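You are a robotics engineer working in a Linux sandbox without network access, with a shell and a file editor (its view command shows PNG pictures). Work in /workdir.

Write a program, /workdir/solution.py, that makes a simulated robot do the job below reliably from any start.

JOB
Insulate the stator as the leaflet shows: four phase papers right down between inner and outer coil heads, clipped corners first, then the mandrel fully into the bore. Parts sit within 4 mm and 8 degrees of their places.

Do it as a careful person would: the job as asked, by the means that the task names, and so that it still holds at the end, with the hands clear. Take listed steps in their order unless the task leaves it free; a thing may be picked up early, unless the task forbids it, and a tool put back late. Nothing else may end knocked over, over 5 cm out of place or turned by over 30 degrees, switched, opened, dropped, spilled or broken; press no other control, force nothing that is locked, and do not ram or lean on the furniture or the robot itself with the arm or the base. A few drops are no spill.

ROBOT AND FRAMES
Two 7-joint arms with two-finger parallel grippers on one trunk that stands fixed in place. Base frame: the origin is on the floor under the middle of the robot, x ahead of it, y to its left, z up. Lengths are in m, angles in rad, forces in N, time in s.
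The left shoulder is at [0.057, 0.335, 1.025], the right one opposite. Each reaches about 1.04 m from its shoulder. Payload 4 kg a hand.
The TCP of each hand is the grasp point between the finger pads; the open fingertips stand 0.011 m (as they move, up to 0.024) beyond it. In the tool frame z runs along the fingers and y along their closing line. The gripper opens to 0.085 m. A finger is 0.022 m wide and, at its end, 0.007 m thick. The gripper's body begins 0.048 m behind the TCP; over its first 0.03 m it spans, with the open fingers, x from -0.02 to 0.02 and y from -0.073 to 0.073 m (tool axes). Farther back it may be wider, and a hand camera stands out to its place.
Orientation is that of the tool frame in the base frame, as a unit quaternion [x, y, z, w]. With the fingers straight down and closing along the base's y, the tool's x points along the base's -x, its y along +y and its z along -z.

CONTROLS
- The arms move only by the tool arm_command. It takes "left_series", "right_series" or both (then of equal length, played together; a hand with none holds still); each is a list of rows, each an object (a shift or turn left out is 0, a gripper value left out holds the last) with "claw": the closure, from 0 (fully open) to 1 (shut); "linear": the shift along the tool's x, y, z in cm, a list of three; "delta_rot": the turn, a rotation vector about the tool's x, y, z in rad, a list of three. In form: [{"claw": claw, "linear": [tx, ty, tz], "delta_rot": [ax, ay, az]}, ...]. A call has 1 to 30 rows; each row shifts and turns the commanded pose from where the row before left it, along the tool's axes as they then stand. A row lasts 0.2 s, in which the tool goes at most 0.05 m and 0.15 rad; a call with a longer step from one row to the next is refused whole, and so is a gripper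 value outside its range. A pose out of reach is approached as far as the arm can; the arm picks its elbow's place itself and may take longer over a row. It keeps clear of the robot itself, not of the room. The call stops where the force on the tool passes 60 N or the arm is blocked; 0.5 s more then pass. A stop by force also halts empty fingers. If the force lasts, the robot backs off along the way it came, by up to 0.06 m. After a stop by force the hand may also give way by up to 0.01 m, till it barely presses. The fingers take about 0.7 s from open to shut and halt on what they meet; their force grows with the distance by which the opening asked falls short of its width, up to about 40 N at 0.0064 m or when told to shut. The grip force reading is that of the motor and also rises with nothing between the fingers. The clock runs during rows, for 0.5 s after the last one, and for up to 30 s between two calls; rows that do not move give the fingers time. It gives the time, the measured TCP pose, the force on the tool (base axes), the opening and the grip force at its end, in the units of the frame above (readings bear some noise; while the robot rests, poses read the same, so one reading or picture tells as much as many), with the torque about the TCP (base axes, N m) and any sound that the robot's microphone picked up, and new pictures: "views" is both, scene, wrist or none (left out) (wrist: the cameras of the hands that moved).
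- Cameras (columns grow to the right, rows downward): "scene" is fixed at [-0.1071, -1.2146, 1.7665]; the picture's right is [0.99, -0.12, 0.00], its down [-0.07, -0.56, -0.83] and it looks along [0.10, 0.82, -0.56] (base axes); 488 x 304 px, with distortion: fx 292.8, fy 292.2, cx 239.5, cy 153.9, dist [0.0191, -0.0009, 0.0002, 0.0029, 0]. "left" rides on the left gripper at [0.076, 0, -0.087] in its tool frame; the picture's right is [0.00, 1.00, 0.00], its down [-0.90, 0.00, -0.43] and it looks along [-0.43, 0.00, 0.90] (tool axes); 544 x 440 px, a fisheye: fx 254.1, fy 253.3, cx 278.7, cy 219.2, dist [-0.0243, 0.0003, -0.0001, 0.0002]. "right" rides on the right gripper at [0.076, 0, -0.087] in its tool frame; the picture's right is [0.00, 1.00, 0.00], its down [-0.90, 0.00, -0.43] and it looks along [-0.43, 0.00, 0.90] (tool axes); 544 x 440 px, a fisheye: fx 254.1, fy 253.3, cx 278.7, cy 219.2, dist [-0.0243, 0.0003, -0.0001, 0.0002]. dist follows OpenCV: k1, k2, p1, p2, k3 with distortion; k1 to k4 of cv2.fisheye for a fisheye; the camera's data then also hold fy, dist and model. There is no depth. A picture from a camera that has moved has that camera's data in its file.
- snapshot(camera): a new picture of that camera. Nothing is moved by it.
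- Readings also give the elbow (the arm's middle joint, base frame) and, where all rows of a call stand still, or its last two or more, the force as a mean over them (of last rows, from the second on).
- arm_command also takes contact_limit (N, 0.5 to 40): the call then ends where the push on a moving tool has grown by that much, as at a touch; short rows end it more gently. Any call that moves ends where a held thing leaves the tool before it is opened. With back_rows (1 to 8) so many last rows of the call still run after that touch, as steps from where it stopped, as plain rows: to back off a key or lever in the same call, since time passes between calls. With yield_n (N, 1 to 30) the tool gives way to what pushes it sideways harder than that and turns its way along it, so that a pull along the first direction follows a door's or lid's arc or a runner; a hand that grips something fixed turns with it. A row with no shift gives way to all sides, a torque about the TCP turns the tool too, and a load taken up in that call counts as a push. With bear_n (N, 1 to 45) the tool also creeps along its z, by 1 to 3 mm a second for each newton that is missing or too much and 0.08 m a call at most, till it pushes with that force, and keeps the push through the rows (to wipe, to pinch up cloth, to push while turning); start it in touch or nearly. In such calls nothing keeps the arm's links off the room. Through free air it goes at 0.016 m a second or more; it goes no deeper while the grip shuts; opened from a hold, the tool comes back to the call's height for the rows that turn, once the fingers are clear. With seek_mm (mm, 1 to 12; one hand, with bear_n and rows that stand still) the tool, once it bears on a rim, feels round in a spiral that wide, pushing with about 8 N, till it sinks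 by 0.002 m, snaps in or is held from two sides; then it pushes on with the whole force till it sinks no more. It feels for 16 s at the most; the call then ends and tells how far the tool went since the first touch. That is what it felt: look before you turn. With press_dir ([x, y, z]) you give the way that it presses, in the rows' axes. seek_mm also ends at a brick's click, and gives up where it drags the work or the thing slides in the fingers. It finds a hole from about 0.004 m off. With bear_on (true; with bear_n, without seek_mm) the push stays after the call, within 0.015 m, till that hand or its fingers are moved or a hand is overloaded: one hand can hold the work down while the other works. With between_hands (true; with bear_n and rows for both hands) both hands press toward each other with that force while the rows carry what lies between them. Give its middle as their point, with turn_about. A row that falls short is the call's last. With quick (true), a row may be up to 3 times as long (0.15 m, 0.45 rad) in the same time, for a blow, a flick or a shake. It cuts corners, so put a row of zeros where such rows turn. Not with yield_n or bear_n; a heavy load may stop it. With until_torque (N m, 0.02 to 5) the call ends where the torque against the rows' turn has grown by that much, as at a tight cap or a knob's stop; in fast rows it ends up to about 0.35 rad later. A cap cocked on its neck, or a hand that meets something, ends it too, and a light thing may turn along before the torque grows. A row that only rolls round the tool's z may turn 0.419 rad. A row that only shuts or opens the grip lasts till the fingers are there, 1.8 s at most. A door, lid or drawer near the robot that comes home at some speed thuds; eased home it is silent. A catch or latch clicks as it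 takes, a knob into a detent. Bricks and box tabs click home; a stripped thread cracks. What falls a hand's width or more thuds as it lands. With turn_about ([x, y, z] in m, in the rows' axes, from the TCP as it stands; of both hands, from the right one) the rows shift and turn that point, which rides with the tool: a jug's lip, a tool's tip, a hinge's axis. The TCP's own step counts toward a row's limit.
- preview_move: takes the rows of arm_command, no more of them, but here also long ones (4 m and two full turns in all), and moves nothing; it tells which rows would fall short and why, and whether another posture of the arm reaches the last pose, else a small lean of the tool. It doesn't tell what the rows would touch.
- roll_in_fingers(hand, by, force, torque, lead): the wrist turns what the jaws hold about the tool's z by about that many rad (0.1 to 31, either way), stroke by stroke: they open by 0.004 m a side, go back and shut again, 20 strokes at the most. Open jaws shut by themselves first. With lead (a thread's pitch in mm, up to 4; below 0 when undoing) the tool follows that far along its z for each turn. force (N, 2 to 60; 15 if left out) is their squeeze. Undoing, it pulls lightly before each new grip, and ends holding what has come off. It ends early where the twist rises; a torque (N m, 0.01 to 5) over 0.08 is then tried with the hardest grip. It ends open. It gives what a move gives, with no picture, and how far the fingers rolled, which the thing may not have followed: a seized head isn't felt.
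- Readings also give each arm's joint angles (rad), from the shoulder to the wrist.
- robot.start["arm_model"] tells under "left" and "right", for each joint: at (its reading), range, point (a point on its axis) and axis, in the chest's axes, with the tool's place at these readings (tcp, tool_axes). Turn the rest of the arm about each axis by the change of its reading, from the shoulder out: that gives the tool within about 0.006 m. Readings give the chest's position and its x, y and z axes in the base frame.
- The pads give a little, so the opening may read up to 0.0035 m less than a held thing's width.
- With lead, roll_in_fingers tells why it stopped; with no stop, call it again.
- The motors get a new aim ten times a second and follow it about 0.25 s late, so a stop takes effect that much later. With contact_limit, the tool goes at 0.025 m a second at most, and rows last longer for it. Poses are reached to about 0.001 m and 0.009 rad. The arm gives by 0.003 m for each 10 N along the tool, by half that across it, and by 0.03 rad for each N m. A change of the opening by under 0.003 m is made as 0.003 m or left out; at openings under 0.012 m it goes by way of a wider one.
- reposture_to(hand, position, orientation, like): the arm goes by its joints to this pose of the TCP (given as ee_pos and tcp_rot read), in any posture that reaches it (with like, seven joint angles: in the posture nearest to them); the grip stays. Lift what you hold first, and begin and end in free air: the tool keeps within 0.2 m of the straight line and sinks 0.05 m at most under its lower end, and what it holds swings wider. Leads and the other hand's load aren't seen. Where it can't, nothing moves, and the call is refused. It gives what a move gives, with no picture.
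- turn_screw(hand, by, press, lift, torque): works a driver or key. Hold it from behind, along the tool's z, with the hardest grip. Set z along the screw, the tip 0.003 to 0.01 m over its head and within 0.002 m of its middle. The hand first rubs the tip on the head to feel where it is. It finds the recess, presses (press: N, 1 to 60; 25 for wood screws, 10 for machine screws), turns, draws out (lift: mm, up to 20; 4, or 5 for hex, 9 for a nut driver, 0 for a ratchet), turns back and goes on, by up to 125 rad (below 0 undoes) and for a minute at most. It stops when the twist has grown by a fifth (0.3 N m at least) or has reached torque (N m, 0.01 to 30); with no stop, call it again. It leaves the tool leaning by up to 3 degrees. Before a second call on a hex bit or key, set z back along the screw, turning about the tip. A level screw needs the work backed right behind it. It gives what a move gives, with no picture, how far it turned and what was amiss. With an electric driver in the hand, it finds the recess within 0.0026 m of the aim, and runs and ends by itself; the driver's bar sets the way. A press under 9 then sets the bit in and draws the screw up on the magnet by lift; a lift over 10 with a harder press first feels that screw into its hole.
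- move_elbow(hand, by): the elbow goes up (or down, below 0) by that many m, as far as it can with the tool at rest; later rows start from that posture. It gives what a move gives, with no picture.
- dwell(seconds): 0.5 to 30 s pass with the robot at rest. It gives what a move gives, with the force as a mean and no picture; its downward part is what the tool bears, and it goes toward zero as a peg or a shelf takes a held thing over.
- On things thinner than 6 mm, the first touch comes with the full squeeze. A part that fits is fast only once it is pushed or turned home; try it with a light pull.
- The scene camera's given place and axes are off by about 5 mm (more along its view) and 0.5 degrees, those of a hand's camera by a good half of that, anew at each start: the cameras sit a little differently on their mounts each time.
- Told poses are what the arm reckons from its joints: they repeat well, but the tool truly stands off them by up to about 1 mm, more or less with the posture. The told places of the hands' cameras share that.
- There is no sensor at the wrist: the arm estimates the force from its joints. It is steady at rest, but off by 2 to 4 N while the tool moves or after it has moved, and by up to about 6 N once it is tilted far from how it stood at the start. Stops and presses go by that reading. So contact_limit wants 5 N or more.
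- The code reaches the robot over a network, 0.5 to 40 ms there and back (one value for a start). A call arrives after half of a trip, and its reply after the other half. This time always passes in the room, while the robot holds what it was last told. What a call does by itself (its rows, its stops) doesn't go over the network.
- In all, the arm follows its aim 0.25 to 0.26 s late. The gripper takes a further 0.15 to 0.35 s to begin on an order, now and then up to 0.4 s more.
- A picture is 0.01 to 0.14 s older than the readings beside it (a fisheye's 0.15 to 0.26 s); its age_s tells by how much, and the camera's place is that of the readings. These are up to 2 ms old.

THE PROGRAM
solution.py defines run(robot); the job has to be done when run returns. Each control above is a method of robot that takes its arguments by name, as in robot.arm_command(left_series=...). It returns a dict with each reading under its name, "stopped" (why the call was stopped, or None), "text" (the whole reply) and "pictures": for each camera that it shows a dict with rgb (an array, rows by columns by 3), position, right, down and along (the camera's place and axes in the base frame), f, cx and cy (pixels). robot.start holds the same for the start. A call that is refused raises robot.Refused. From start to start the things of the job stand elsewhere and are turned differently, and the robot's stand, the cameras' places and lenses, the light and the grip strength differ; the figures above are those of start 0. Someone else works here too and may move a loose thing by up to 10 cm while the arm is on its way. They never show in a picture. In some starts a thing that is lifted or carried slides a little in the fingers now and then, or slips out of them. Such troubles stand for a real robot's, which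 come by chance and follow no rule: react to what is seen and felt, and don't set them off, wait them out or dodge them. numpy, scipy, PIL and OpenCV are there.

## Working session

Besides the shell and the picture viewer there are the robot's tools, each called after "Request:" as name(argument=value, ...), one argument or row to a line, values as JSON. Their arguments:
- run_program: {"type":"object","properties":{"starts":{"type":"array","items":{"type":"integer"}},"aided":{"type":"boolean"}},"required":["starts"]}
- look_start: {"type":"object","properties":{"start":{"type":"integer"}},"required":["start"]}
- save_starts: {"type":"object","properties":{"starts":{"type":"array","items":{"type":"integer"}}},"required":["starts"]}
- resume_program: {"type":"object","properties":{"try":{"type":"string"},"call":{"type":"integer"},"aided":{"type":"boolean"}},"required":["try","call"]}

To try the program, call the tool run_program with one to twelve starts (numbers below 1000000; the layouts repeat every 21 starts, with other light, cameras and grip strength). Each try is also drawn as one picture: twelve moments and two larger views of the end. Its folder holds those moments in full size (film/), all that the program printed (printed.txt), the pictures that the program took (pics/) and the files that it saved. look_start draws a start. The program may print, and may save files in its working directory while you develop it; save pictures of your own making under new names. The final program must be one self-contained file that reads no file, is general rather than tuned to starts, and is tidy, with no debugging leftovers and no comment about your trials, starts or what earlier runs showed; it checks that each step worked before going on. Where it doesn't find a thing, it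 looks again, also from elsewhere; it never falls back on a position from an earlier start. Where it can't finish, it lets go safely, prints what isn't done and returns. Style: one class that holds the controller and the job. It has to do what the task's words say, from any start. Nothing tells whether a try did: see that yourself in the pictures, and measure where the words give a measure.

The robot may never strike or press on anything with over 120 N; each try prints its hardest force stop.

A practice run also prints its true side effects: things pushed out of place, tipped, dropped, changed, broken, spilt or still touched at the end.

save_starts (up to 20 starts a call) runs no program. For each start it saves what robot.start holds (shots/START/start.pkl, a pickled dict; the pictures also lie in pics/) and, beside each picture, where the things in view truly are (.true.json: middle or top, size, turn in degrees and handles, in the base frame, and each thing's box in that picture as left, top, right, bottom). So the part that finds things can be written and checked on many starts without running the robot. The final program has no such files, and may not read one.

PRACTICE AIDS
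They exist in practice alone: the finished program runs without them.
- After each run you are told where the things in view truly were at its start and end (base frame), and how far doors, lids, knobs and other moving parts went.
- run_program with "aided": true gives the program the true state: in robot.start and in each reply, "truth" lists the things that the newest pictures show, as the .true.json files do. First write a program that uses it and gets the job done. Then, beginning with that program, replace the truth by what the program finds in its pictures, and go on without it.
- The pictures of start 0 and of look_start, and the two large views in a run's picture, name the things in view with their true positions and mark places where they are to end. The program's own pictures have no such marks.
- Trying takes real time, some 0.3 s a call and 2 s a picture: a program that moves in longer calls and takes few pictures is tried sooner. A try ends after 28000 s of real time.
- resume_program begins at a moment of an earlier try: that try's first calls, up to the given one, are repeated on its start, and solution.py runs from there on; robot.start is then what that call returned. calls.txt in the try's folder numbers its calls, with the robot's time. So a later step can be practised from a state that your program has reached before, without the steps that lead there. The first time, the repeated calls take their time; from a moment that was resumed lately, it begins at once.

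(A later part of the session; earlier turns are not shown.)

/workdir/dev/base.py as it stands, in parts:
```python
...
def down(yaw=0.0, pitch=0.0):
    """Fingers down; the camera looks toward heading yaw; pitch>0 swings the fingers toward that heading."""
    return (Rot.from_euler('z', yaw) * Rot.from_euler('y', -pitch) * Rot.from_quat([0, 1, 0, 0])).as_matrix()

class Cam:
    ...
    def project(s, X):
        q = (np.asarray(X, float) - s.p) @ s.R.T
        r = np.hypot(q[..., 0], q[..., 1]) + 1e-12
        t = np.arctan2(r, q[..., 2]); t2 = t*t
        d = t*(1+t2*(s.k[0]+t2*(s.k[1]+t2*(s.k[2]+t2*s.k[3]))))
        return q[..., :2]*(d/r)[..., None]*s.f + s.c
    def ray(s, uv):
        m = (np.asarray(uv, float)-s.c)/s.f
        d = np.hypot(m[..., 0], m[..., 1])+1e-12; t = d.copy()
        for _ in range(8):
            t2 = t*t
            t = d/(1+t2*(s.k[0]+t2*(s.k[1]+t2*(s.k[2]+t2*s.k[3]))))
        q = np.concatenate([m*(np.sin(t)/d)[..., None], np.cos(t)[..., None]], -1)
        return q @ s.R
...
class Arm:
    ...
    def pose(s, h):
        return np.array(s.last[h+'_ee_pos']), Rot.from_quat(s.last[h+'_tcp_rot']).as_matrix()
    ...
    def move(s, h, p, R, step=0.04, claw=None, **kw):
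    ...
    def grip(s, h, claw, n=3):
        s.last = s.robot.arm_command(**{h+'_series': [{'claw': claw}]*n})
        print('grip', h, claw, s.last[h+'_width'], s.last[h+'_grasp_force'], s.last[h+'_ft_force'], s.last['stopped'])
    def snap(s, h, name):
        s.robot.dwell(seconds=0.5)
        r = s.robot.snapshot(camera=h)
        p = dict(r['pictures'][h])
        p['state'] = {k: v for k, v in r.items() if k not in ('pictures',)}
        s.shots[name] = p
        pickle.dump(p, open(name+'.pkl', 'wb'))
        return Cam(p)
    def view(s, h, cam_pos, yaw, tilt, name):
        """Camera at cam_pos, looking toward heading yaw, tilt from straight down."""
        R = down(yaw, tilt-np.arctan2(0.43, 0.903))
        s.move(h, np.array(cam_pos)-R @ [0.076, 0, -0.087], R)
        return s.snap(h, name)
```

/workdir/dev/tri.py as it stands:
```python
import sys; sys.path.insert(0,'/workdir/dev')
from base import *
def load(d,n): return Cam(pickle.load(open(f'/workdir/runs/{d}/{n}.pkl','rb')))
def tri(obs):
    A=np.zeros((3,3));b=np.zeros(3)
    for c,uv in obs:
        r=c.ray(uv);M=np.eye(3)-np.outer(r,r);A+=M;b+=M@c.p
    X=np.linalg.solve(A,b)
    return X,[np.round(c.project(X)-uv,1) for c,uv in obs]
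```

View /workdir/pics/a.png

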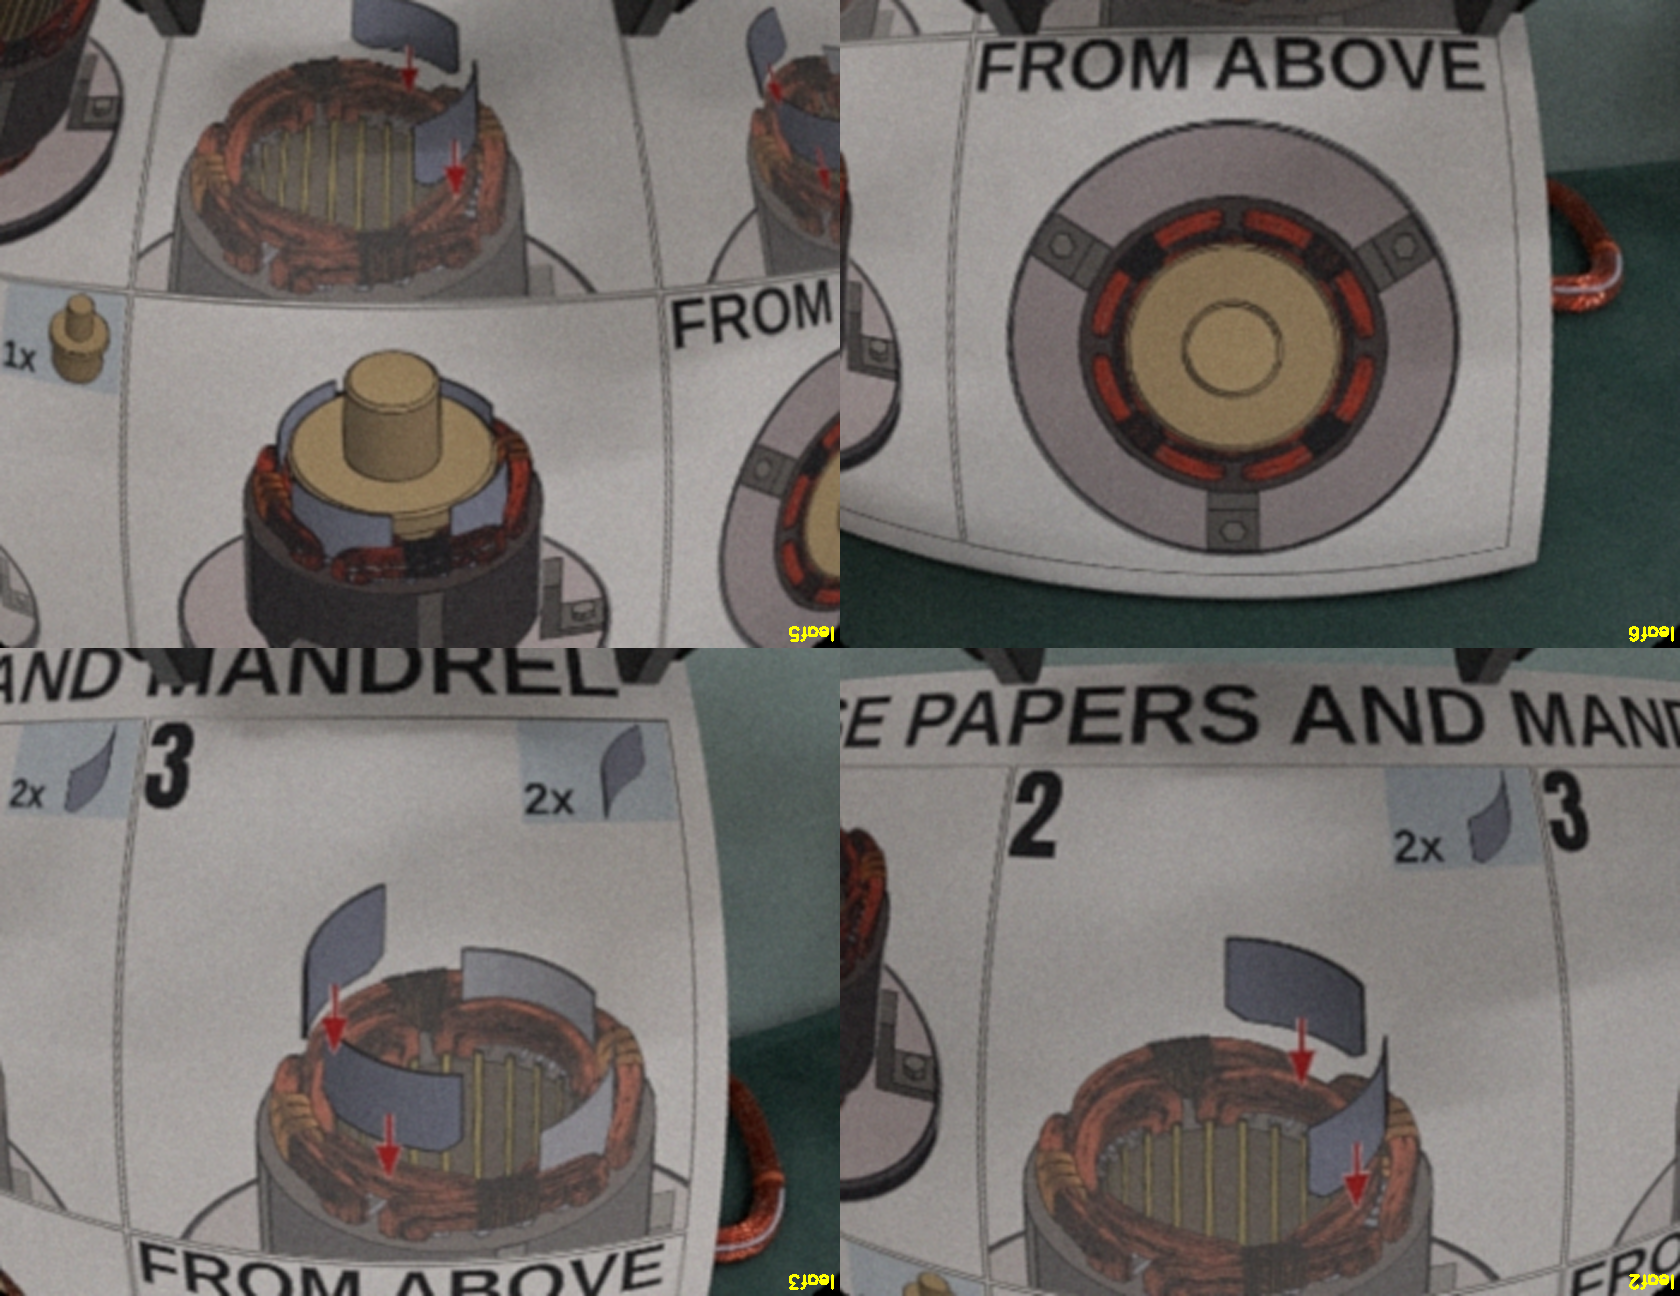

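View /workdir/pics/b.png

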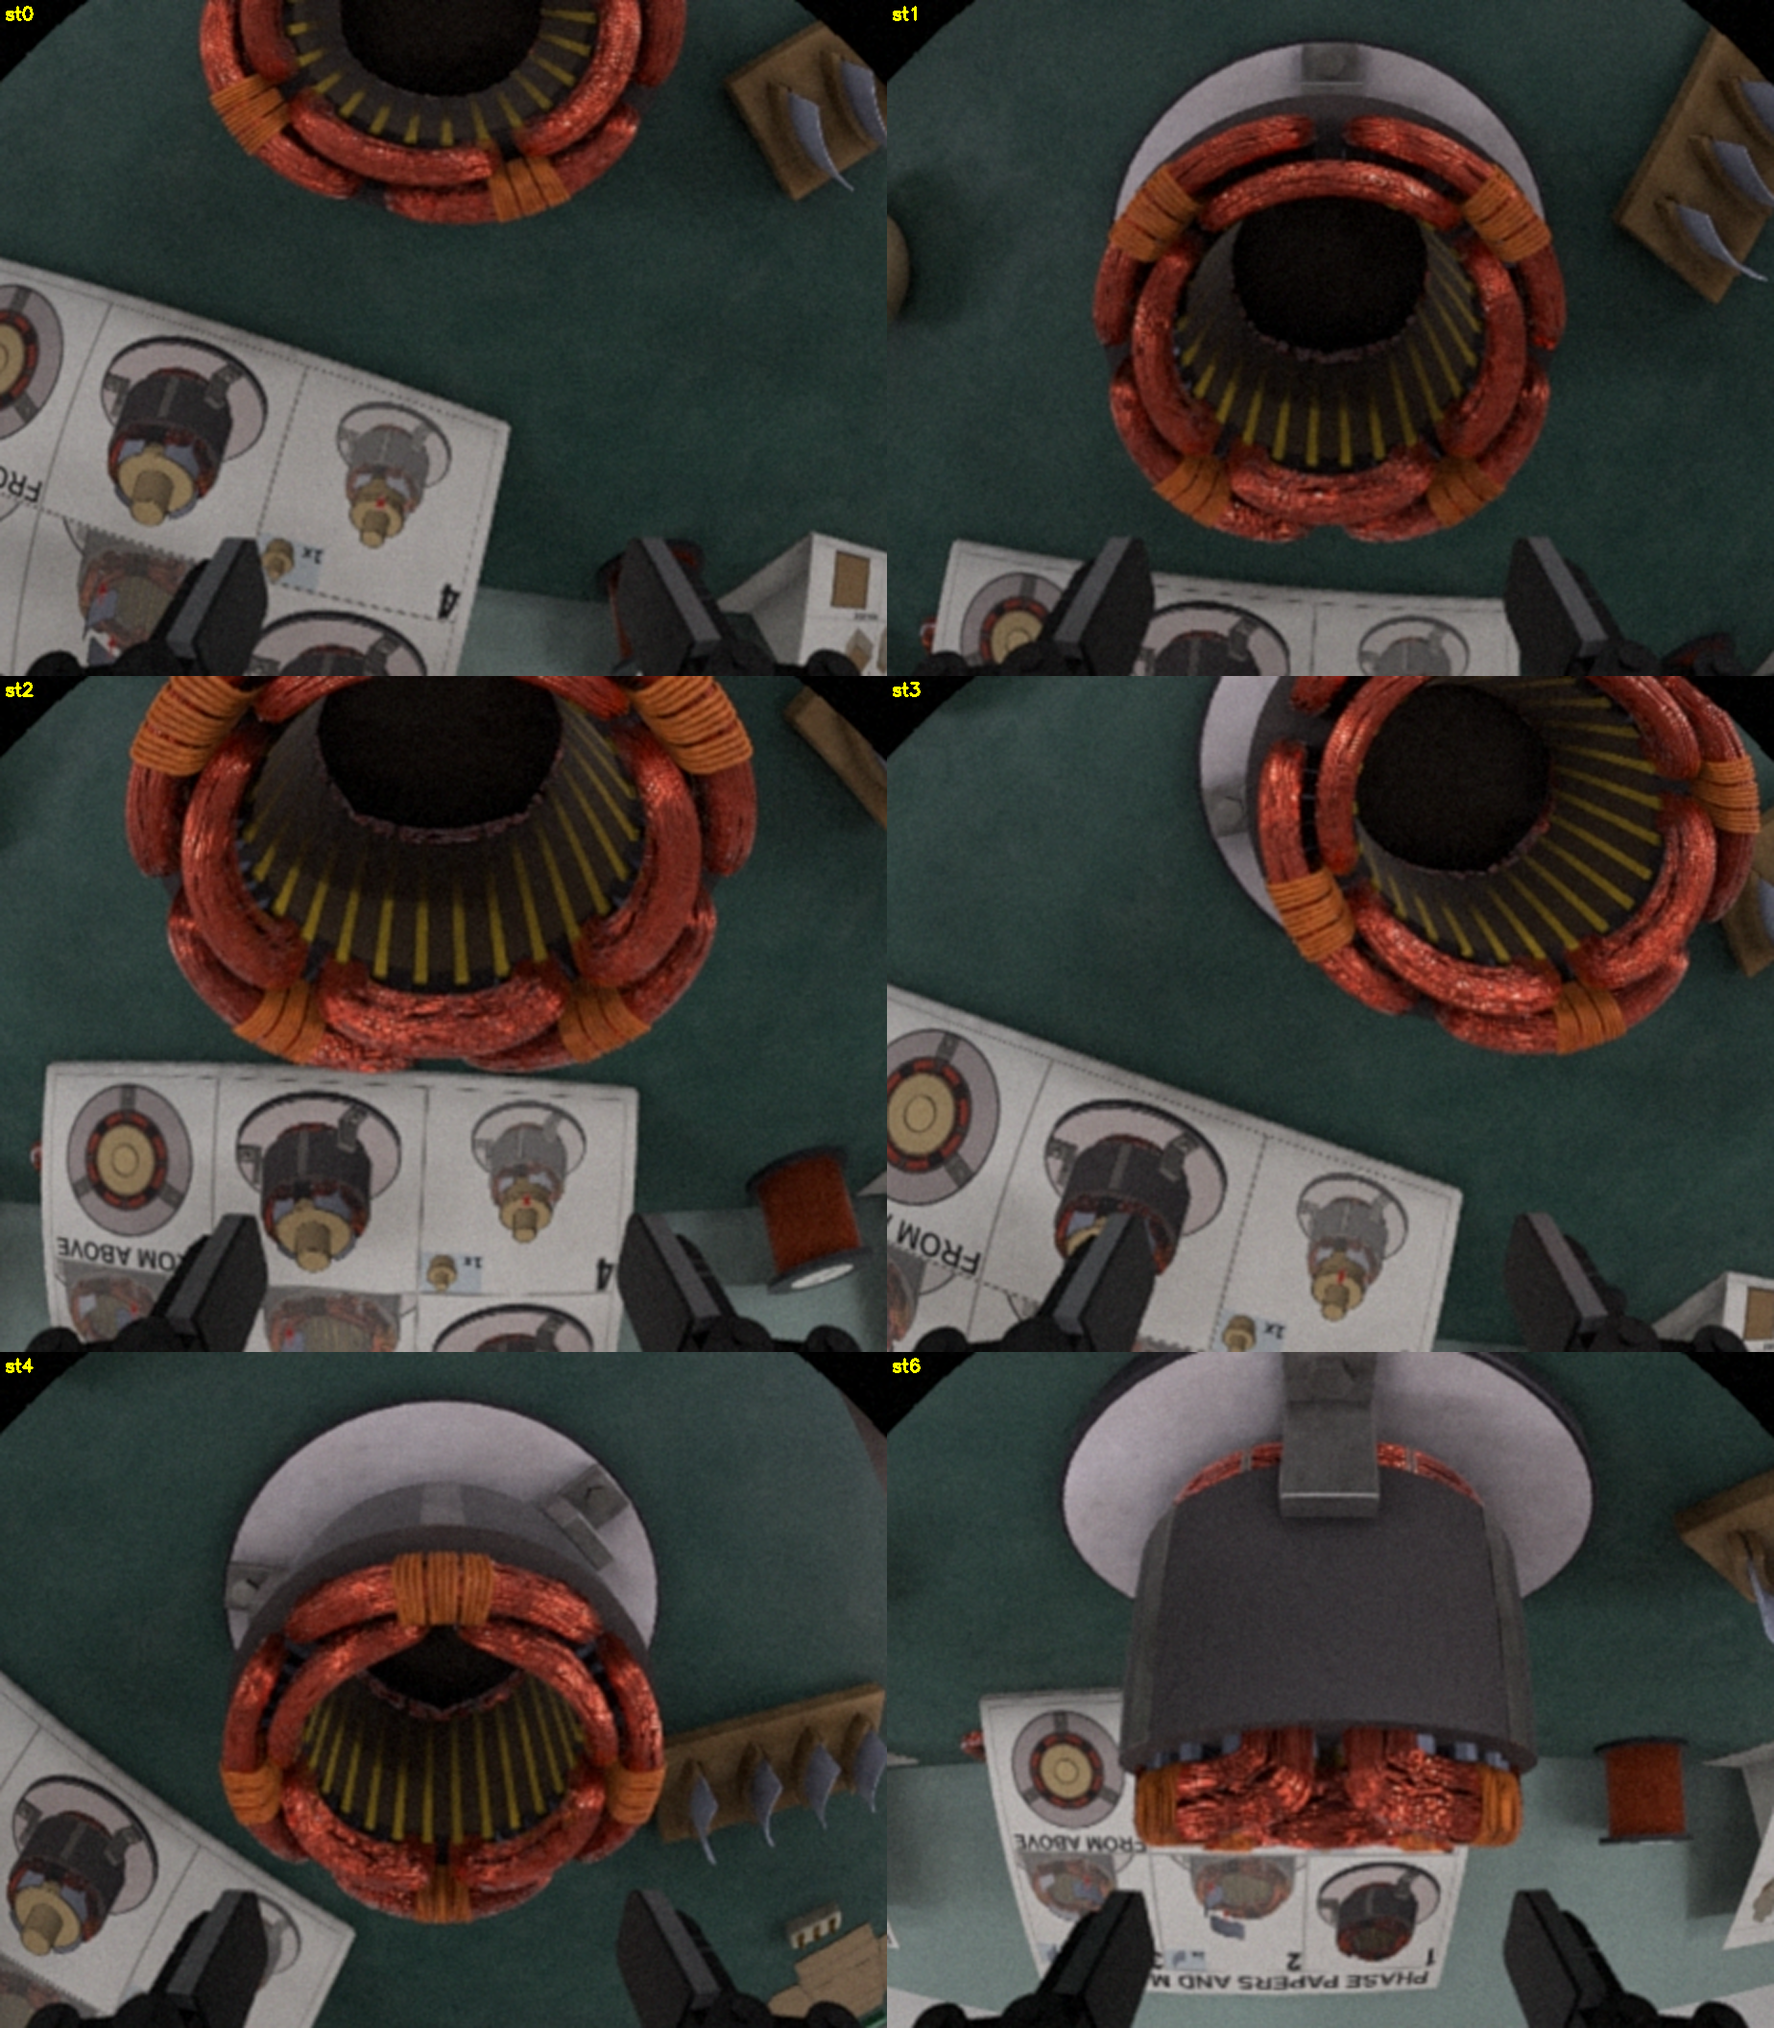

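```bash
cd /workdir; cat > dev/ba.py <<'EOF'
import sys,glob,os; sys.path.insert(0,'/workdir/dev')
from tri import *
from scipy.optimize import least_squares
import copy
def fix(c,e):
    c=copy.copy(c); c.p=c.p+c.R.T@e[:3]; c.R=Rot.from_rotvec(e[3:6]).as_matrix().T@c.R
    if len(e)>6: c.f=c.f*(1+e[6]); c.c=c.c+e[7:9]
    return c
def feats(c):
    g=cv2.cvtColor(c.rgb,cv2.COLOR_RGB2GRAY); g=cv2.resize(g,None,fx=2,fy=2,interpolation=cv2.INTER_CUBIC)
    m=np.full(g.shape,255,np.uint8); m[480:]=0
    k,d=cv2.SIFT_create(contrastThreshold=0.015).detectAndCompute(g,m)
    return (np.array([p.pt for p in k])+0.5)/2-0.5,d
def resid(a,b,u,v):
    ra,rb=a.ray(u),b.ray(v); t=b.p-a.p
    n=np.cross(ra,rb); s=n@t
    return s/np.sqrt((np.cross(t,ra)**2).sum(1)+(np.cross(t,rb)**2).sum(1))*254
def calib(cams,extra=False):
    F=[feats(c) for c in cams]; pairs=[]
    for i in range(len(cams)):
        for j in range(i):
            if np.linalg.norm(cams[i].p-cams[j].p)<0.03: continue
            m=[a for a,b in cv2.BFMatcher().knnMatch(F[i][1],F[j][1],k=2) if a.distance<0.72*b.distance]
            if len(m)<5: continue
            u=F[i][0][[a.queryIdx for a in m]];v=F[j][0][[a.trainIdx for a in m]]
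            ok=np.abs(resid(cams[i],cams[j],u,v))<6
            if ok.sum()>=8: pairs.append((i,j,u[ok],v[ok]))
    def f(e):
        cs=[fix(c,e) for c in cams]
        return np.concatenate([resid(cs[i],cs[j],u,v) for i,j,u,v in pairs])
    r=least_squares(f,np.zeros(9 if extra else 6),loss='cauchy',f_scale=0.4,x_scale=[1e-3]*6+([1e-3,1,1] if extra else []))
    print(len(pairs),len(r.fun),np.median(np.abs(f(r.x*0))),np.median(np.abs(r.fun)),np.round(r.x*1000,2),np.round(np.sqrt(np.diag(np.linalg.inv(r.jac.T@r.jac)))*0.4*1000,2))
    return r.x
if __name__=='__main__':
    cams=[Cam(pickle.load(open(f,'rb'))) for d in ('004_start0','005_start0') for f in sorted(glob.glob(f'/workdir/runs/{d}/*.pkl')) if not os.path.basename(f).startswith('p')]
    e=calib(cams); calib(cams,True)
    np.save('/workdir/dev/e0.npy',e)
    c=pickle.load(open('/workdir/runs/005_start0/st1.pkl','rb'))
    s=c['state']; R=Rot.from_quat(s['right_tcp_rot']).as_matrix()
    print(s['right_tcp_rot'],s['right_ee_pos'],c['position'],c['right'],R.T@(c['position']-np.array(s['right_ee_pos'])),np.array([c['right'],c['down'],c['along']])@R)
    print(s['text']); print(s.get('truth'))
EOF
python3 dev/ba.py
```

```text
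152 11573 0.26518193098896375 0.22203561227328575 [-0.81  1.88 -0.11 -0.    4.3   0.64] [0.13 0.11 0.06 0.18 0.15 0.13]
152 11573 0.26518193098896375 0.22120022056149474 [-8.2000e-01  1.8200e+00  9.0000e-02  6.3000e-01  4.8900e+00  7.5000e-01
 -5.8000e-01  1.3961e+02 -2.2504e+02] [1.3000e-01 1.1000e-01 1.2000e-01 5.4000e-01 1.0000e+00 1.7000e-01
 3.0000e-01 2.5974e+02 1.4442e+02]Traceback (most recent call last):
  File "/workdir/dev/ba.py", line 39, in <module>
    s=c['state']; R=Rot.from_quat(s['right_tcp_rot']).as_matrix()
                                  ~^^^^^^^^^^^^^^^^^
KeyError: 'right_tcp_rot'
```

```bash
cd /workdir; python3 -c "
import pickle
c=pickle.load(open('/workdir/runs/005_start0/st1.pkl','rb'))
print(c['state']); print({k:v for k,v in c.items() if k not in('rgb','state')})
"; head -12 runs/005_start0/calls.txt | cut -c1-300
```

```text
{'stopped': None, 'text': 'taken', 'taken': '', 'truth': [{'name': 'curved phase paper', 'centre': [0.528, 0.207, 0.77], 'size': [0.008, 0.051, 0.036], 'yaw': -24.0, 'tilt': 0, 'foot_top_z': [0.752, 0.788]}, {'name': 'curved phase paper', 'centre': [0.565, 0.191, 0.77], 'size': [0.008, 0.051, 0.036], 'yaw': -24.0, 'tilt': 0, 'foot_top_z': [0.752, 0.788]}, {'name': 'curved phase paper', 'centre': [0.601, 0.174, 0.77], 'size': [0.008, 0.051, 0.036], 'yaw': -24.0, 'tilt': 0, 'foot_top_z': [0.752, 0.788]}, {'name': 'curved phase paper', 'centre': [0.638, 0.158, 0.77], 'size': [0.008, 0.051, 0.036], 'yaw': -24.0, 'tilt': 0, 'foot_top_z': [0.752, 0.788]}, {'name': 'short stepped mandrel', 'centre': [0.641, -0.29, 0.793], 'size': [0.092, 0.092, 0.107], 'yaw': 126.0, 'tilt': 0, 'foot_top_z': [0.74, 0.847]}, {'name': 'phase paper holder', 'centre': [0.582, 0.183, 0.752], 'size': [0.164, 0.08, 0.024], 'yaw': -24.0, 'tilt': 0,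 'foot_top_z': [0.74, 0.764]}, {'name': 'leaflet', 'centre': [0.972, -0.105, 0.873], 'size': [0.42, 0.193, 0.265], 'yaw': -96.0, 'tilt': 0, 'foot_top_z': [0.74, 1.005]}, {'name': 'cream terminal board', 'centre': [0.61, 0.43, 0.751], 'size': [0.056, 0.036, 0.023], 'yaw': -10.0, 'tilt': 0, 'foot_top_z': [0.74, 0.763]}]}
{'position': array([ 0.6147, -0.0187,  0.9794]), 'right': array([ 0.    ,  1.    , -0.0044]), 'down': array([0.8198, 0.0025, 0.5728]), 'along': array([ 0.5728, -0.0037, -0.8198]), 'f': 254.1, 'cx': 278.7, 'cy': 219.2, 'fy': 253.3, 'dist': array([-0.0243,  0.0003, -0.0001,  0.0002]), 'model': 'fisheye', 'age_s': 0.184}
1 2.1 s arm_command
2 4.6 s arm_command
3 5.7 s dwell
4 5.7 s snapshot
5 7.8 s arm_command
6 8.8 s dwell
7 8.8 s snapshot
8 10.9 s arm_command
9 12.0 s dwell
10 12.0 s snapshot
11 14.2 s arm_command
12 15.3 s dwell
```

```bash
cd /workdir; cat > dev/rect.py <<'EOF'
import sys; sys.path.insert(0,'/workdir/dev')
from ba import *
e0=np.load('/workdir/dev/e0.npy')
def ortho(c,ctr,z,half,res):
    g=np.arange(-half,half,res)+res/2
    X,Y=np.meshgrid(g,g,indexing='ij')
    P=np.stack([ctr[0]-X,ctr[1]-Y,np.full_like(X,z)],-1)
    uv=c.project(P).astype(np.float32)
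    return cv2.remap(c.rgb,uv[...,0],uv[...,1],cv2.INTER_CUBIC)
if __name__=='__main__':
    ims=[]
    for d,n in [('004_start0','st2'),('005_start0','st1'),('005_start0','st3'),('005_start0','st0')]:
        c=fix(load(d,n),e0)
        im=ortho(c,(0.666,-0.02),0.868,0.07,0.0002)[...,::-1].copy()
        for r in (0.04,0.05,0.06): cv2.circle(im,(350,350),int(r/0.0002),(255,255,0),1)
        p=(np.array([0.666,-0.02])-c.p[:2])/0.0002+350
        cv2.circle(im,(int(p[1]),int(p[0])),4,(0,255,0),-1)
        ims.append(im)
    cv2.imwrite('/workdir/pics/a.png',np.vstack([np.hstack(ims[:2]),np.hstack(ims[2:])]))
EOF
python3 dev/rect.py
```

```text
(no output)
```

View /workdir/pics/a.png

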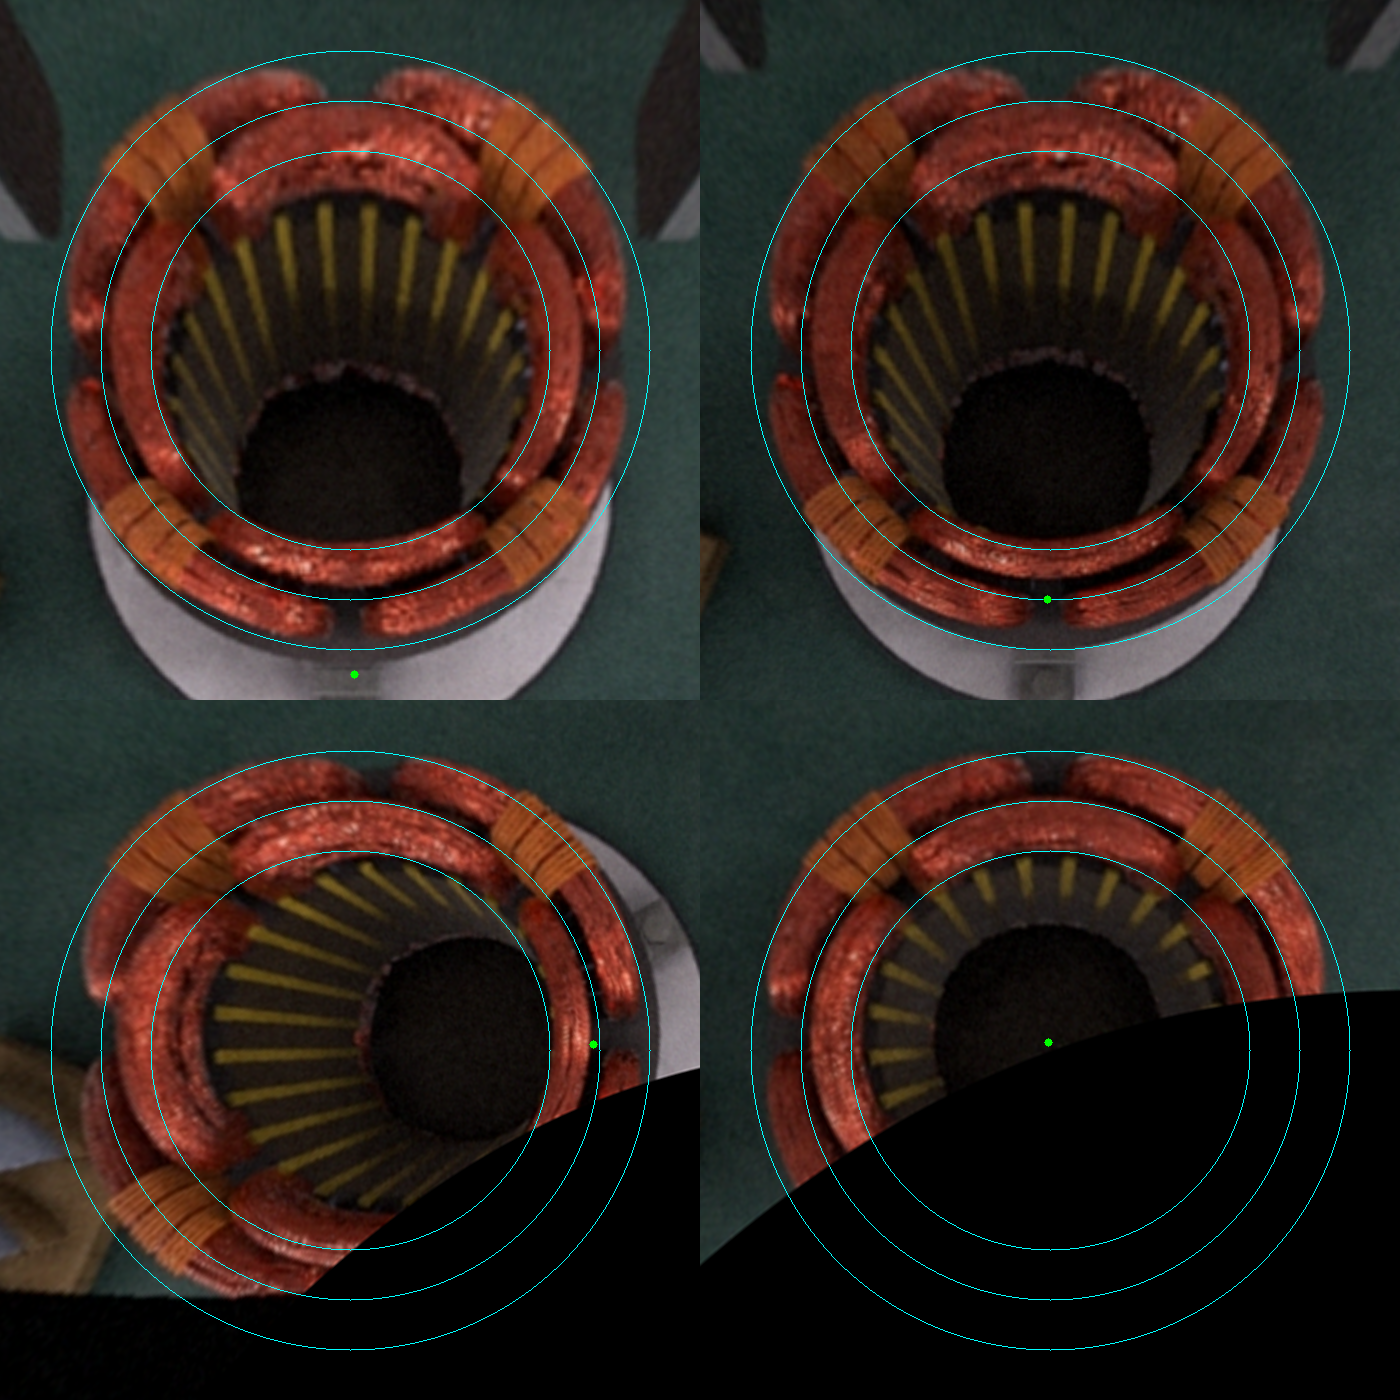

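```bash
cd /workdir; cat > dev/where.py <<'EOF'
import sys,json; sys.path.insert(0,'/workdir/dev')
from tri import *
res=0.003
gx=np.arange(0.25,1.0,res);gy=np.arange(-0.8,0.6,res)
X,Y=np.meshgrid(gx,gy,indexing='ij')
k=np.arange(-27,28)*res; rr=np.hypot(*np.meshgrid(k,k))
K=((rr>0.04)&(rr<0.056))/((rr>0.04)&(rr<0.056)).sum()-(rr<0.028)/(rr<0.028).sum()*0.5-((rr>0.068)&(rr<0.08))/((rr>0.068)&(rr<0.08)).sum()*0.5
out={}
for s in range(21):
    d=pickle.load(open(f'/workdir/shots/{s}/start.pkl','rb'))
    best=[]
    for h in ('left','right'):
        c=Cam(d['pictures'][h]); f=cv2.GaussianBlur(c.rgb.astype(np.float32),(0,0),0.8)
        m=((f[...,0]>1.6*f[...,1])&(f[...,0]>45)).astype(np.float32)
        uv=c.project(np.stack([X,Y,np.full_like(X,0.864)],-1)).astype(np.float32)
        sc=cv2.filter2D(cv2.remap(m,uv[...,0],uv[...,1],1),-1,K)
        i=np.unravel_index(sc.argmax(),sc.shape); best.append((round(float(sc.max()),2),round(float(X[i]),3),round(float(Y[i]),3)))
    th={}
    for c in ['scene','left','right']:
        for t in json.load(open(f'/workdir/shots/{s}/pics/000_{c}.true.json'))['things']:
            th[tuple(t['centre'])]=t
    P=sorted([t for t in th.values() if t['name']=='curved phase paper'],key=lambda t:t['centre'][0])
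    M=[t for t in th.values() if 'mandrel' in t['name']][0]
    b=max(best); out[s]=dict(stator=b[1:],papers=[t['centre'][:2] for t in P],yaw=P[0]['yaw'],mandrel=M['centre'][:2])
    print(s,best,len(P),'dL %.3f dR %.3f'%(np.hypot(b[1]-0.06,b[2]-0.33),np.hypot(b[1]-0.06,b[2]+0.33)),'paper4 dL %.3f dR %.3f'%(np.hypot(P[-1]['centre'][0]-0.06,P[-1]['centre'][1]-0.33),np.hypot(P[-1]['centre'][0]-0.06,P[-1]['centre'][1]+0.33)),'min paper-stator %.3f'%min(np.hypot(t['centre'][0]-b[1],t['centre'][1]-b[2]) for t in P),'mandrel-stator %.3f dR %.3f'%(np.hypot(M['centre'][0]-b[1],M['centre'][1]-b[2]),np.hypot(M['centre'][0]-0.06,M['centre'][1]+0.33)))
pickle.dump(out,open('/workdir/dev/layouts.pkl','wb'))
EOF
python3 dev/where.py
```

```text
0 [(0.3, 0.649, -0.011), (0.98, 0.658, -0.023)] 4 dL 0.694 dR 0.672 paper4 dL 0.603 dR 0.756 min paper-stator 0.182 mandrel-stator 0.268 dR 0.582
1 [(0.79, 0.658, -0.116), (0.98, 0.658, -0.122)] 4 dL 0.750 dR 0.633 paper4 dL 0.720 dR 0.767 min paper-stator 0.183 mandrel-stator 0.172 dR 0.689
2 [(0.81, 0.604, -0.068), (0.98, 0.616, -0.074)] 4 dL 0.687 dR 0.612 paper4 dL 0.578 dR 0.743 min paper-stator 0.239 mandrel-stator 0.180 dR 0.660
3 [(0.72, 0.649, -0.047), (0.99, 0.658, -0.071)] 4 dL 0.720 dR 0.652 paper4 dL 0.677 dR 0.865 min paper-stator 0.233 mandrel-stator 0.212 dR 0.490
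4 [(0.42, 0.706, 0.034), (0.95, 0.706, 0.025)] 4 dL 0.714 dR 0.737 paper4 dL 0.604 dR 0.821 min paper-stator 0.215 mandrel-stator 0.230 dR 0.699
5 [(0.85, 0.667, 0.031), (0.68, 0.658, 0.019)] 4 dL 0.677 dR 0.706 paper4 dL 0.585 dR 0.778 min paper-stator 0.173 mandrel-stator 0.255 dR 0.510
6 [(0.56, 0.655, 0.034), (0.57, 0.658, 0.019)] 4 dL 0.674 dR 0.692 paper4 dL 0.648 dR 0.846 min paper-stator 0.187 mandrel-stator 0.171 dR 0.623
7 [(0.95, 0.664, -0.104), (0.87, 0.658, -0.128)] 4 dL 0.744 dR 0.645 paper4 dL 0.615 dR 0.677 min paper-stator 0.173 mandrel-stator 0.263 dR 0.498
8 [(0.47, 0.658, 0.031), (0.72, 0.661, 0.019)] 4 dL 0.677 dR 0.695 paper4 dL 0.638 dR 0.815 min paper-stator 0.177 mandrel-stator 0.205 dR 0.684
9 [(0.55, 0.661, -0.119), (0.66, 0.664, -0.128)] 4 dL 0.758 dR 0.637 paper4 dL 0.620 dR 0.661 min paper-stator 0.177 mandrel-stator 0.238 dR 0.702
10 [(0.52, 0.667, -0.077), (0.99, 0.664, -0.074)] 4 dL 0.727 dR 0.656 paper4 dL 0.611 dR 0.751 min paper-stator 0.220 mandrel-stator 0.245 dR 0.709
11 [(0.31, 0.694, 0.097), (0.42, 0.706, 0.064)] 4 dL 0.699 dR 0.757 paper4 dL 0.639 dR 0.860 min paper-stator 0.187 mandrel-stator 0.201 dR 0.593
12 [(0.74, 0.652, -0.017), (0.95, 0.661, -0.026)] 4 dL 0.699 dR 0.674 paper4 dL 0.671 dR 0.882 min paper-stator 0.220 mandrel-stator 0.229 dR 0.654
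13 [(0.59, 0.766, 0.034), (0.96, 0.76, 0.025)] 4 dL 0.764 dR 0.785 paper4 dL 0.713 dR 0.907 min paper-stator 0.213 mandrel-stator 0.214 dR 0.608
14 [(0.96, 0.613, -0.056), (1.0, 0.607, -0.068)] 4 dL 0.676 dR 0.607 paper4 dL 0.633 dR 0.811 min paper-stator 0.228 mandrel-stator 0.183 dR 0.667
15 [(0.91, 0.565, -0.449), (0.98, 0.556, -0.452)] 4 dL 0.926 dR 0.511 paper4 dL 1.039 dR 0.686 min paper-stator 0.166 mandrel-stator 0.182 dR 0.536
16 [(0.41, 0.706, -0.113), (0.96, 0.706, -0.128)] 4 dL 0.792 dR 0.677 paper4 dL 0.692 dR 0.723 min paper-stator 0.160 mandrel-stator 0.233 dR 0.658
17 [(0.82, 0.706, 0.082), (0.93, 0.709, 0.079)] 4 dL 0.696 dR 0.767 paper4 dL 0.602 dR 0.836 min paper-stator 0.184 mandrel-stator 0.188 dR 0.616
18 [(0.54, 0.709, -0.014), (0.59, 0.715, -0.032)] 4 dL 0.748 dR 0.720 paper4 dL 0.682 dR 0.819 min paper-stator 0.188 mandrel-stator 0.202 dR 0.568
19 [(0.47, 0.658, 0.037), (0.73, 0.655, 0.016)] 4 dL 0.673 dR 0.688 paper4 dL 0.708 dR 0.875 min paper-stator 0.191 mandrel-stator 0.207 dR 0.558
20 [(0.53, 0.706, -0.014), (0.87, 0.715, -0.029)] 4 dL 0.747 dR 0.721 paper4 dL 0.666 dR 0.841 min paper-stator 0.209 mandrel-stator 0.243 dR 0.579
```

```bash
cd /workdir; cat > dev/e1.py <<'EOF'
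def truth(a, name='curved phase paper'):
    for t in a.last.get('truth', []):
        if name in t['name']: print('    ', {k: v for k, v in t.items() if k not in ('name', 'box')})
def run(robot):
    a = Arm(robot)
    d = np.radians
    a.move('right', [0.45, -0.35, 1.15], down())
    a.move('left', [0.46, 0.05, 0.95], down(d(66)), claw=1.0)
    print(a.last['text'])
    for i in range(3): a.move('left', [0.46, 0.05, 0.95], down(d(66)))
    for i in range(3):
        a.last = robot.arm_command(left_series=[{'linear': [0, 0.03, 0]}]); print(a.pose('left')[0], a.last['left_tcp_rot'])
    for i in range(3):
        a.last = robot.arm_command(left_series=[{}]); print(a.pose('left')[0], a.last['left_tcp_rot'])
    a.move('left', [0.46, 0.05, 0.775], down(d(66)))
    a.move('left', [0.46, 0.05, 0.755], down(d(66)), step=0.001, contact_limit=5)
    print(a.last['text'])
    a.move('left', [0.46, 0.05, 0.95], down(d(66)))
    a.move('left', [0.666-0.0425, -0.02, 0.93], down(d(90)))
    a.move('left', [0.666-0.0425, -0.02, 0.905], down(d(90)))
    a.snap('left', 't0')
    a.move('left', [0.666-0.0425, -0.02, 0.885], down(d(90)), step=0.001, contact_limit=5)
    a.snap('left', 't1')
    a.move('left', [0.666-0.0425, -0.02, 0.93], down(d(90)))
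    th = d(-24); n = np.array([np.cos(th), np.sin(th), 0])
    g = np.array([0.528, 0.207, 0.788]) + n*0.003
    a.move('left', g+[0, 0, 0.14], down(d(66)), claw=0.7)
    print(a.last['left_width'])
    a.snap('left', 'g0')
    a.move('left', g+[0, 0, 0.05], down(d(66)))
    a.snap('left', 'g1')
    a.move('left', g+[0, 0, 0.013], down(d(66)), step=0.01)
    a.snap('left', 'g2')
    a.grip('left', 1.0)
    a.snap('left', 'g3')
    a.move('left', g+[0, 0, 0.05], down(d(66)), step=0.005, views='both'); truth(a)
    a.snap('left', 'g4')
    a.move('left', g+[0, 0, 0.15], down(d(66)))
    a.snap('left', 'g5')
    a.move('left', [0.666, -0.02+0.0475, 0.94], down(d(180)), views='both'); truth(a)
    a.snap('left', 'h0')
    a.move('left', [0.666, -0.02+0.0475, 0.922], down(d(180)), step=0.005, views='both'); truth(a)
    a.snap('left', 'h1')
    a.view('right', [0.666-0.05, -0.02-0.14, 0.96], d(40), d(50), 'o0')
EOF
cat dev/base.py dev/e1.py > solution.py
```

```text
(no output)
```

Request:
run_program(
  starts=[0],
  aided=true,
)

```text
start 0: the program ran to its end; ended at 56 s after 49 calls; force stops 0; side effects: ph paper0 is still touched; picture: runs/006_start0/film.png
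truly, at the start (base frame, m): curved phase paper middle [0.528, 0.207, 0.77], turned -24.0 degrees; curved phase paper middle [0.565, 0.191, 0.77], turned -24.0 degrees; curved phase paper middle [0.601, 0.174, 0.77], turned -24.0 degrees; curved phase paper middle [0.638, 0.158, 0.77], turned -24.0 degrees; short stepped mandrel middle [0.641, -0.29, 0.793], turned 126.0 degrees; phase paper holder middle [0.582, 0.183, 0.752], turned -24.0 degrees
truly, at the end (base frame, m): curved phase paper middle [0.666, 0.024, 0.889], turned 91.0 degrees; curved phase paper middle [0.565, 0.191, 0.77], turned -24.0 degrees; curved phase paper middle [0.601, 0.174, 0.77], turned -24.0 degrees; curved phase paper middle [0.638, 0.158, 0.77], turned -24.0 degrees; short stepped mandrel middle [0.641, -0.29, 0.793], turned 126.0 degrees; phase paper holder middle [0.582, 0.183, 0.752], turned -24.0 degrees; leaflet middle [0.972, -0.105, 0.873], turned -96.0 degrees; brass spacer middle [0.65, -0.48, 0.744], turned -90.0 degrees; cage rotor middle [0.77, -0.51, 0.822], turned -90.0 degrees; cream terminal board middle [0.61, 0.43, 0.751], turned -10.0 degrees; rotor holder middle [0.77, -0.51, 0.765], turned -90.0 degrees
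truly, parts that move: brown spares mailer right inner wall turns from 90 (shut) to 0 (open) degrees: 0 at the start, 0 to 0 on the way, 0 at the end; brown spares mailer right wall top turns from 90 (shut) to 0 (open) degrees: 0 at the start, 0 to 0 on the way, 0 at the end; brown spares mailer right outer wall turns from 90 (shut) to 0 (open) degrees: -0 at the start, -0 to -0 on the way, -0 at the end; brown spares mailer right front ear turns from 90 (shut) to 0 (open) degrees: -0 at the start, -0 to -0 on the way, -0 at the end; brown spares mailer right back ear turns from 90 (shut) to 0 (open) degrees: 0 at the start, 0 to 0 on the way, 0 at the end
 [0.5307 0.2058 0.838 ] err [-0.4 -0.3 -0.5] 0.004 None [-0.8, 0.8, -1.2] [-0.014, 0.703, -0.433, 1.648, 0.365, 0.874, 1.424] 33.2
move left [0.5307 0.2058 0.801 ] err [0.1 0.  0.2] 0.002 None [-2.0, 0.7, -1.3] [0.003, 0.763, -0.405, 1.676, 0.396, 0.789, 1.398] 35.6
grip left 1.0 0.002 33.6 [-2.3, 1.0, -1.2] None
move left [0.5307 0.2058 0.838 ] err [ 0.1  0.3 -0.6] 0.0028 None [-2.0, 0.9, -0.1] [-0.016, 0.703, -0.435, 1.648, 0.367, 0.873, 1.422] 41.6
     {'centre': [0.529, 0.207, 0.806], 'size': [0.008, 0.051, 0.036], 'yaw': -24.0, 'tilt': 0, 'foot_top_z': [0.788, 0.824]}
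     {'centre': [0.565, 0.191, 0.77], 'size': [0.008, 0.051, 0.036], 'yaw': -24.0, 'tilt': 0, 'foot_top_z': [0.752, 0.788]}
     {'centre': [0.601, 0.174, 0.77], 'size': [0.008, 0.051, 0.036], 'yaw': -24.0, 'tilt': 0, 'foot_top_z': [0.752, 0.788]}
     {'centre': [0.638, 0.158, 0.77], 'size': [0.008, 0.051, 0.036], 'yaw': -24.0, 'tilt': 0, 'foot_top_z': [0.752, 0.788]}
move left [0.5307 0.2058 0.938 ] err [0.1 0.  0.8] 0.0073 None [-1.1, 0.2, -0.8] [-0.061, 0.571, -0.501, 1.515, 0.283, 1.129, 1.494] 44.0
move left [0.666  0.0275 0.94  ] err [-1.1 -0.4 -1.5] 0.0075 None [-1.2, 1.5, 0.2] [0.464, 1.04, 0.003, 0.497, 0.0, 1.606, -0.457] 48.9
     {'centre': [0.665, 0.023, 0.905], 'size': [0.008, 0.051, 0.036], 'yaw': 90.0, 'tilt': 0, 'foot_top_z': [0.887, 0.923]}
     {'centre': [0.565, 0.191, 0.77], 'size': [0.008, 0.051, 0.036], 'yaw': -24.0, 'tilt': 0, 'foot_top_z': [0.752, 0.788]}
     {'centre': [0.601, 0.174, 0.77], 'size': [0.008, 0.051, 0.036], 'yaw': -24.0, 'tilt': 0, 'foot_top_z': [0.752, 0.788]}
     {'centre': [0.638, 0.158, 0.77], 'size': [0.008, 0.051, 0.036], 'yaw': -24.0, 'tilt': 0, 'foot_top_z': [0.752, 0.788]}
move left [0.666  0.0275 0.922 ] err [0.6 0.4 0.3] 0.0045 None [-1.6, 1.1, -1.1] [0.463, 1.045, 0.003, 0.539, 0.0, 1.559, -0.463] 51.3
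     {'centre': [0.666, 0.024, 0.889], 'size': [0.008, 0.051, 0.036], 'yaw': 91.0, 'tilt': 0, 'foot_top_z': [0.871, 0.907]}
     {'centre': [0.565, 0.191, 0.77], 'size': [0.008, 0.051, 0.036], 'yaw': -24.0, 'tilt': 0, 'foot_top_z': [0.752, 0.788]}
     {'centre': [0.601, 0.174, 0.77], 'size': [0.008, 0.051, 0.036], 'yaw': -24.0, 'tilt': 0, 'foot_top_z': [0.752, 0.788]}
     {'centre': [0.638, 0.158, 0.77], 'size': [0.008, 0.051, 0.036], 'yaw': -24.0, 'tilt': 0, 'foot_top_z': [0.752, 0.788]}
move right [ 0.6966 -0.0923  0.9124] err [-0.4  0.8 -0. ] 0.0057 None [-0.4, -1.1, -1.7] [-0.162, 0.935, -0.955, 1.286, 0.801, 0.867, 3.028] 55.1
```

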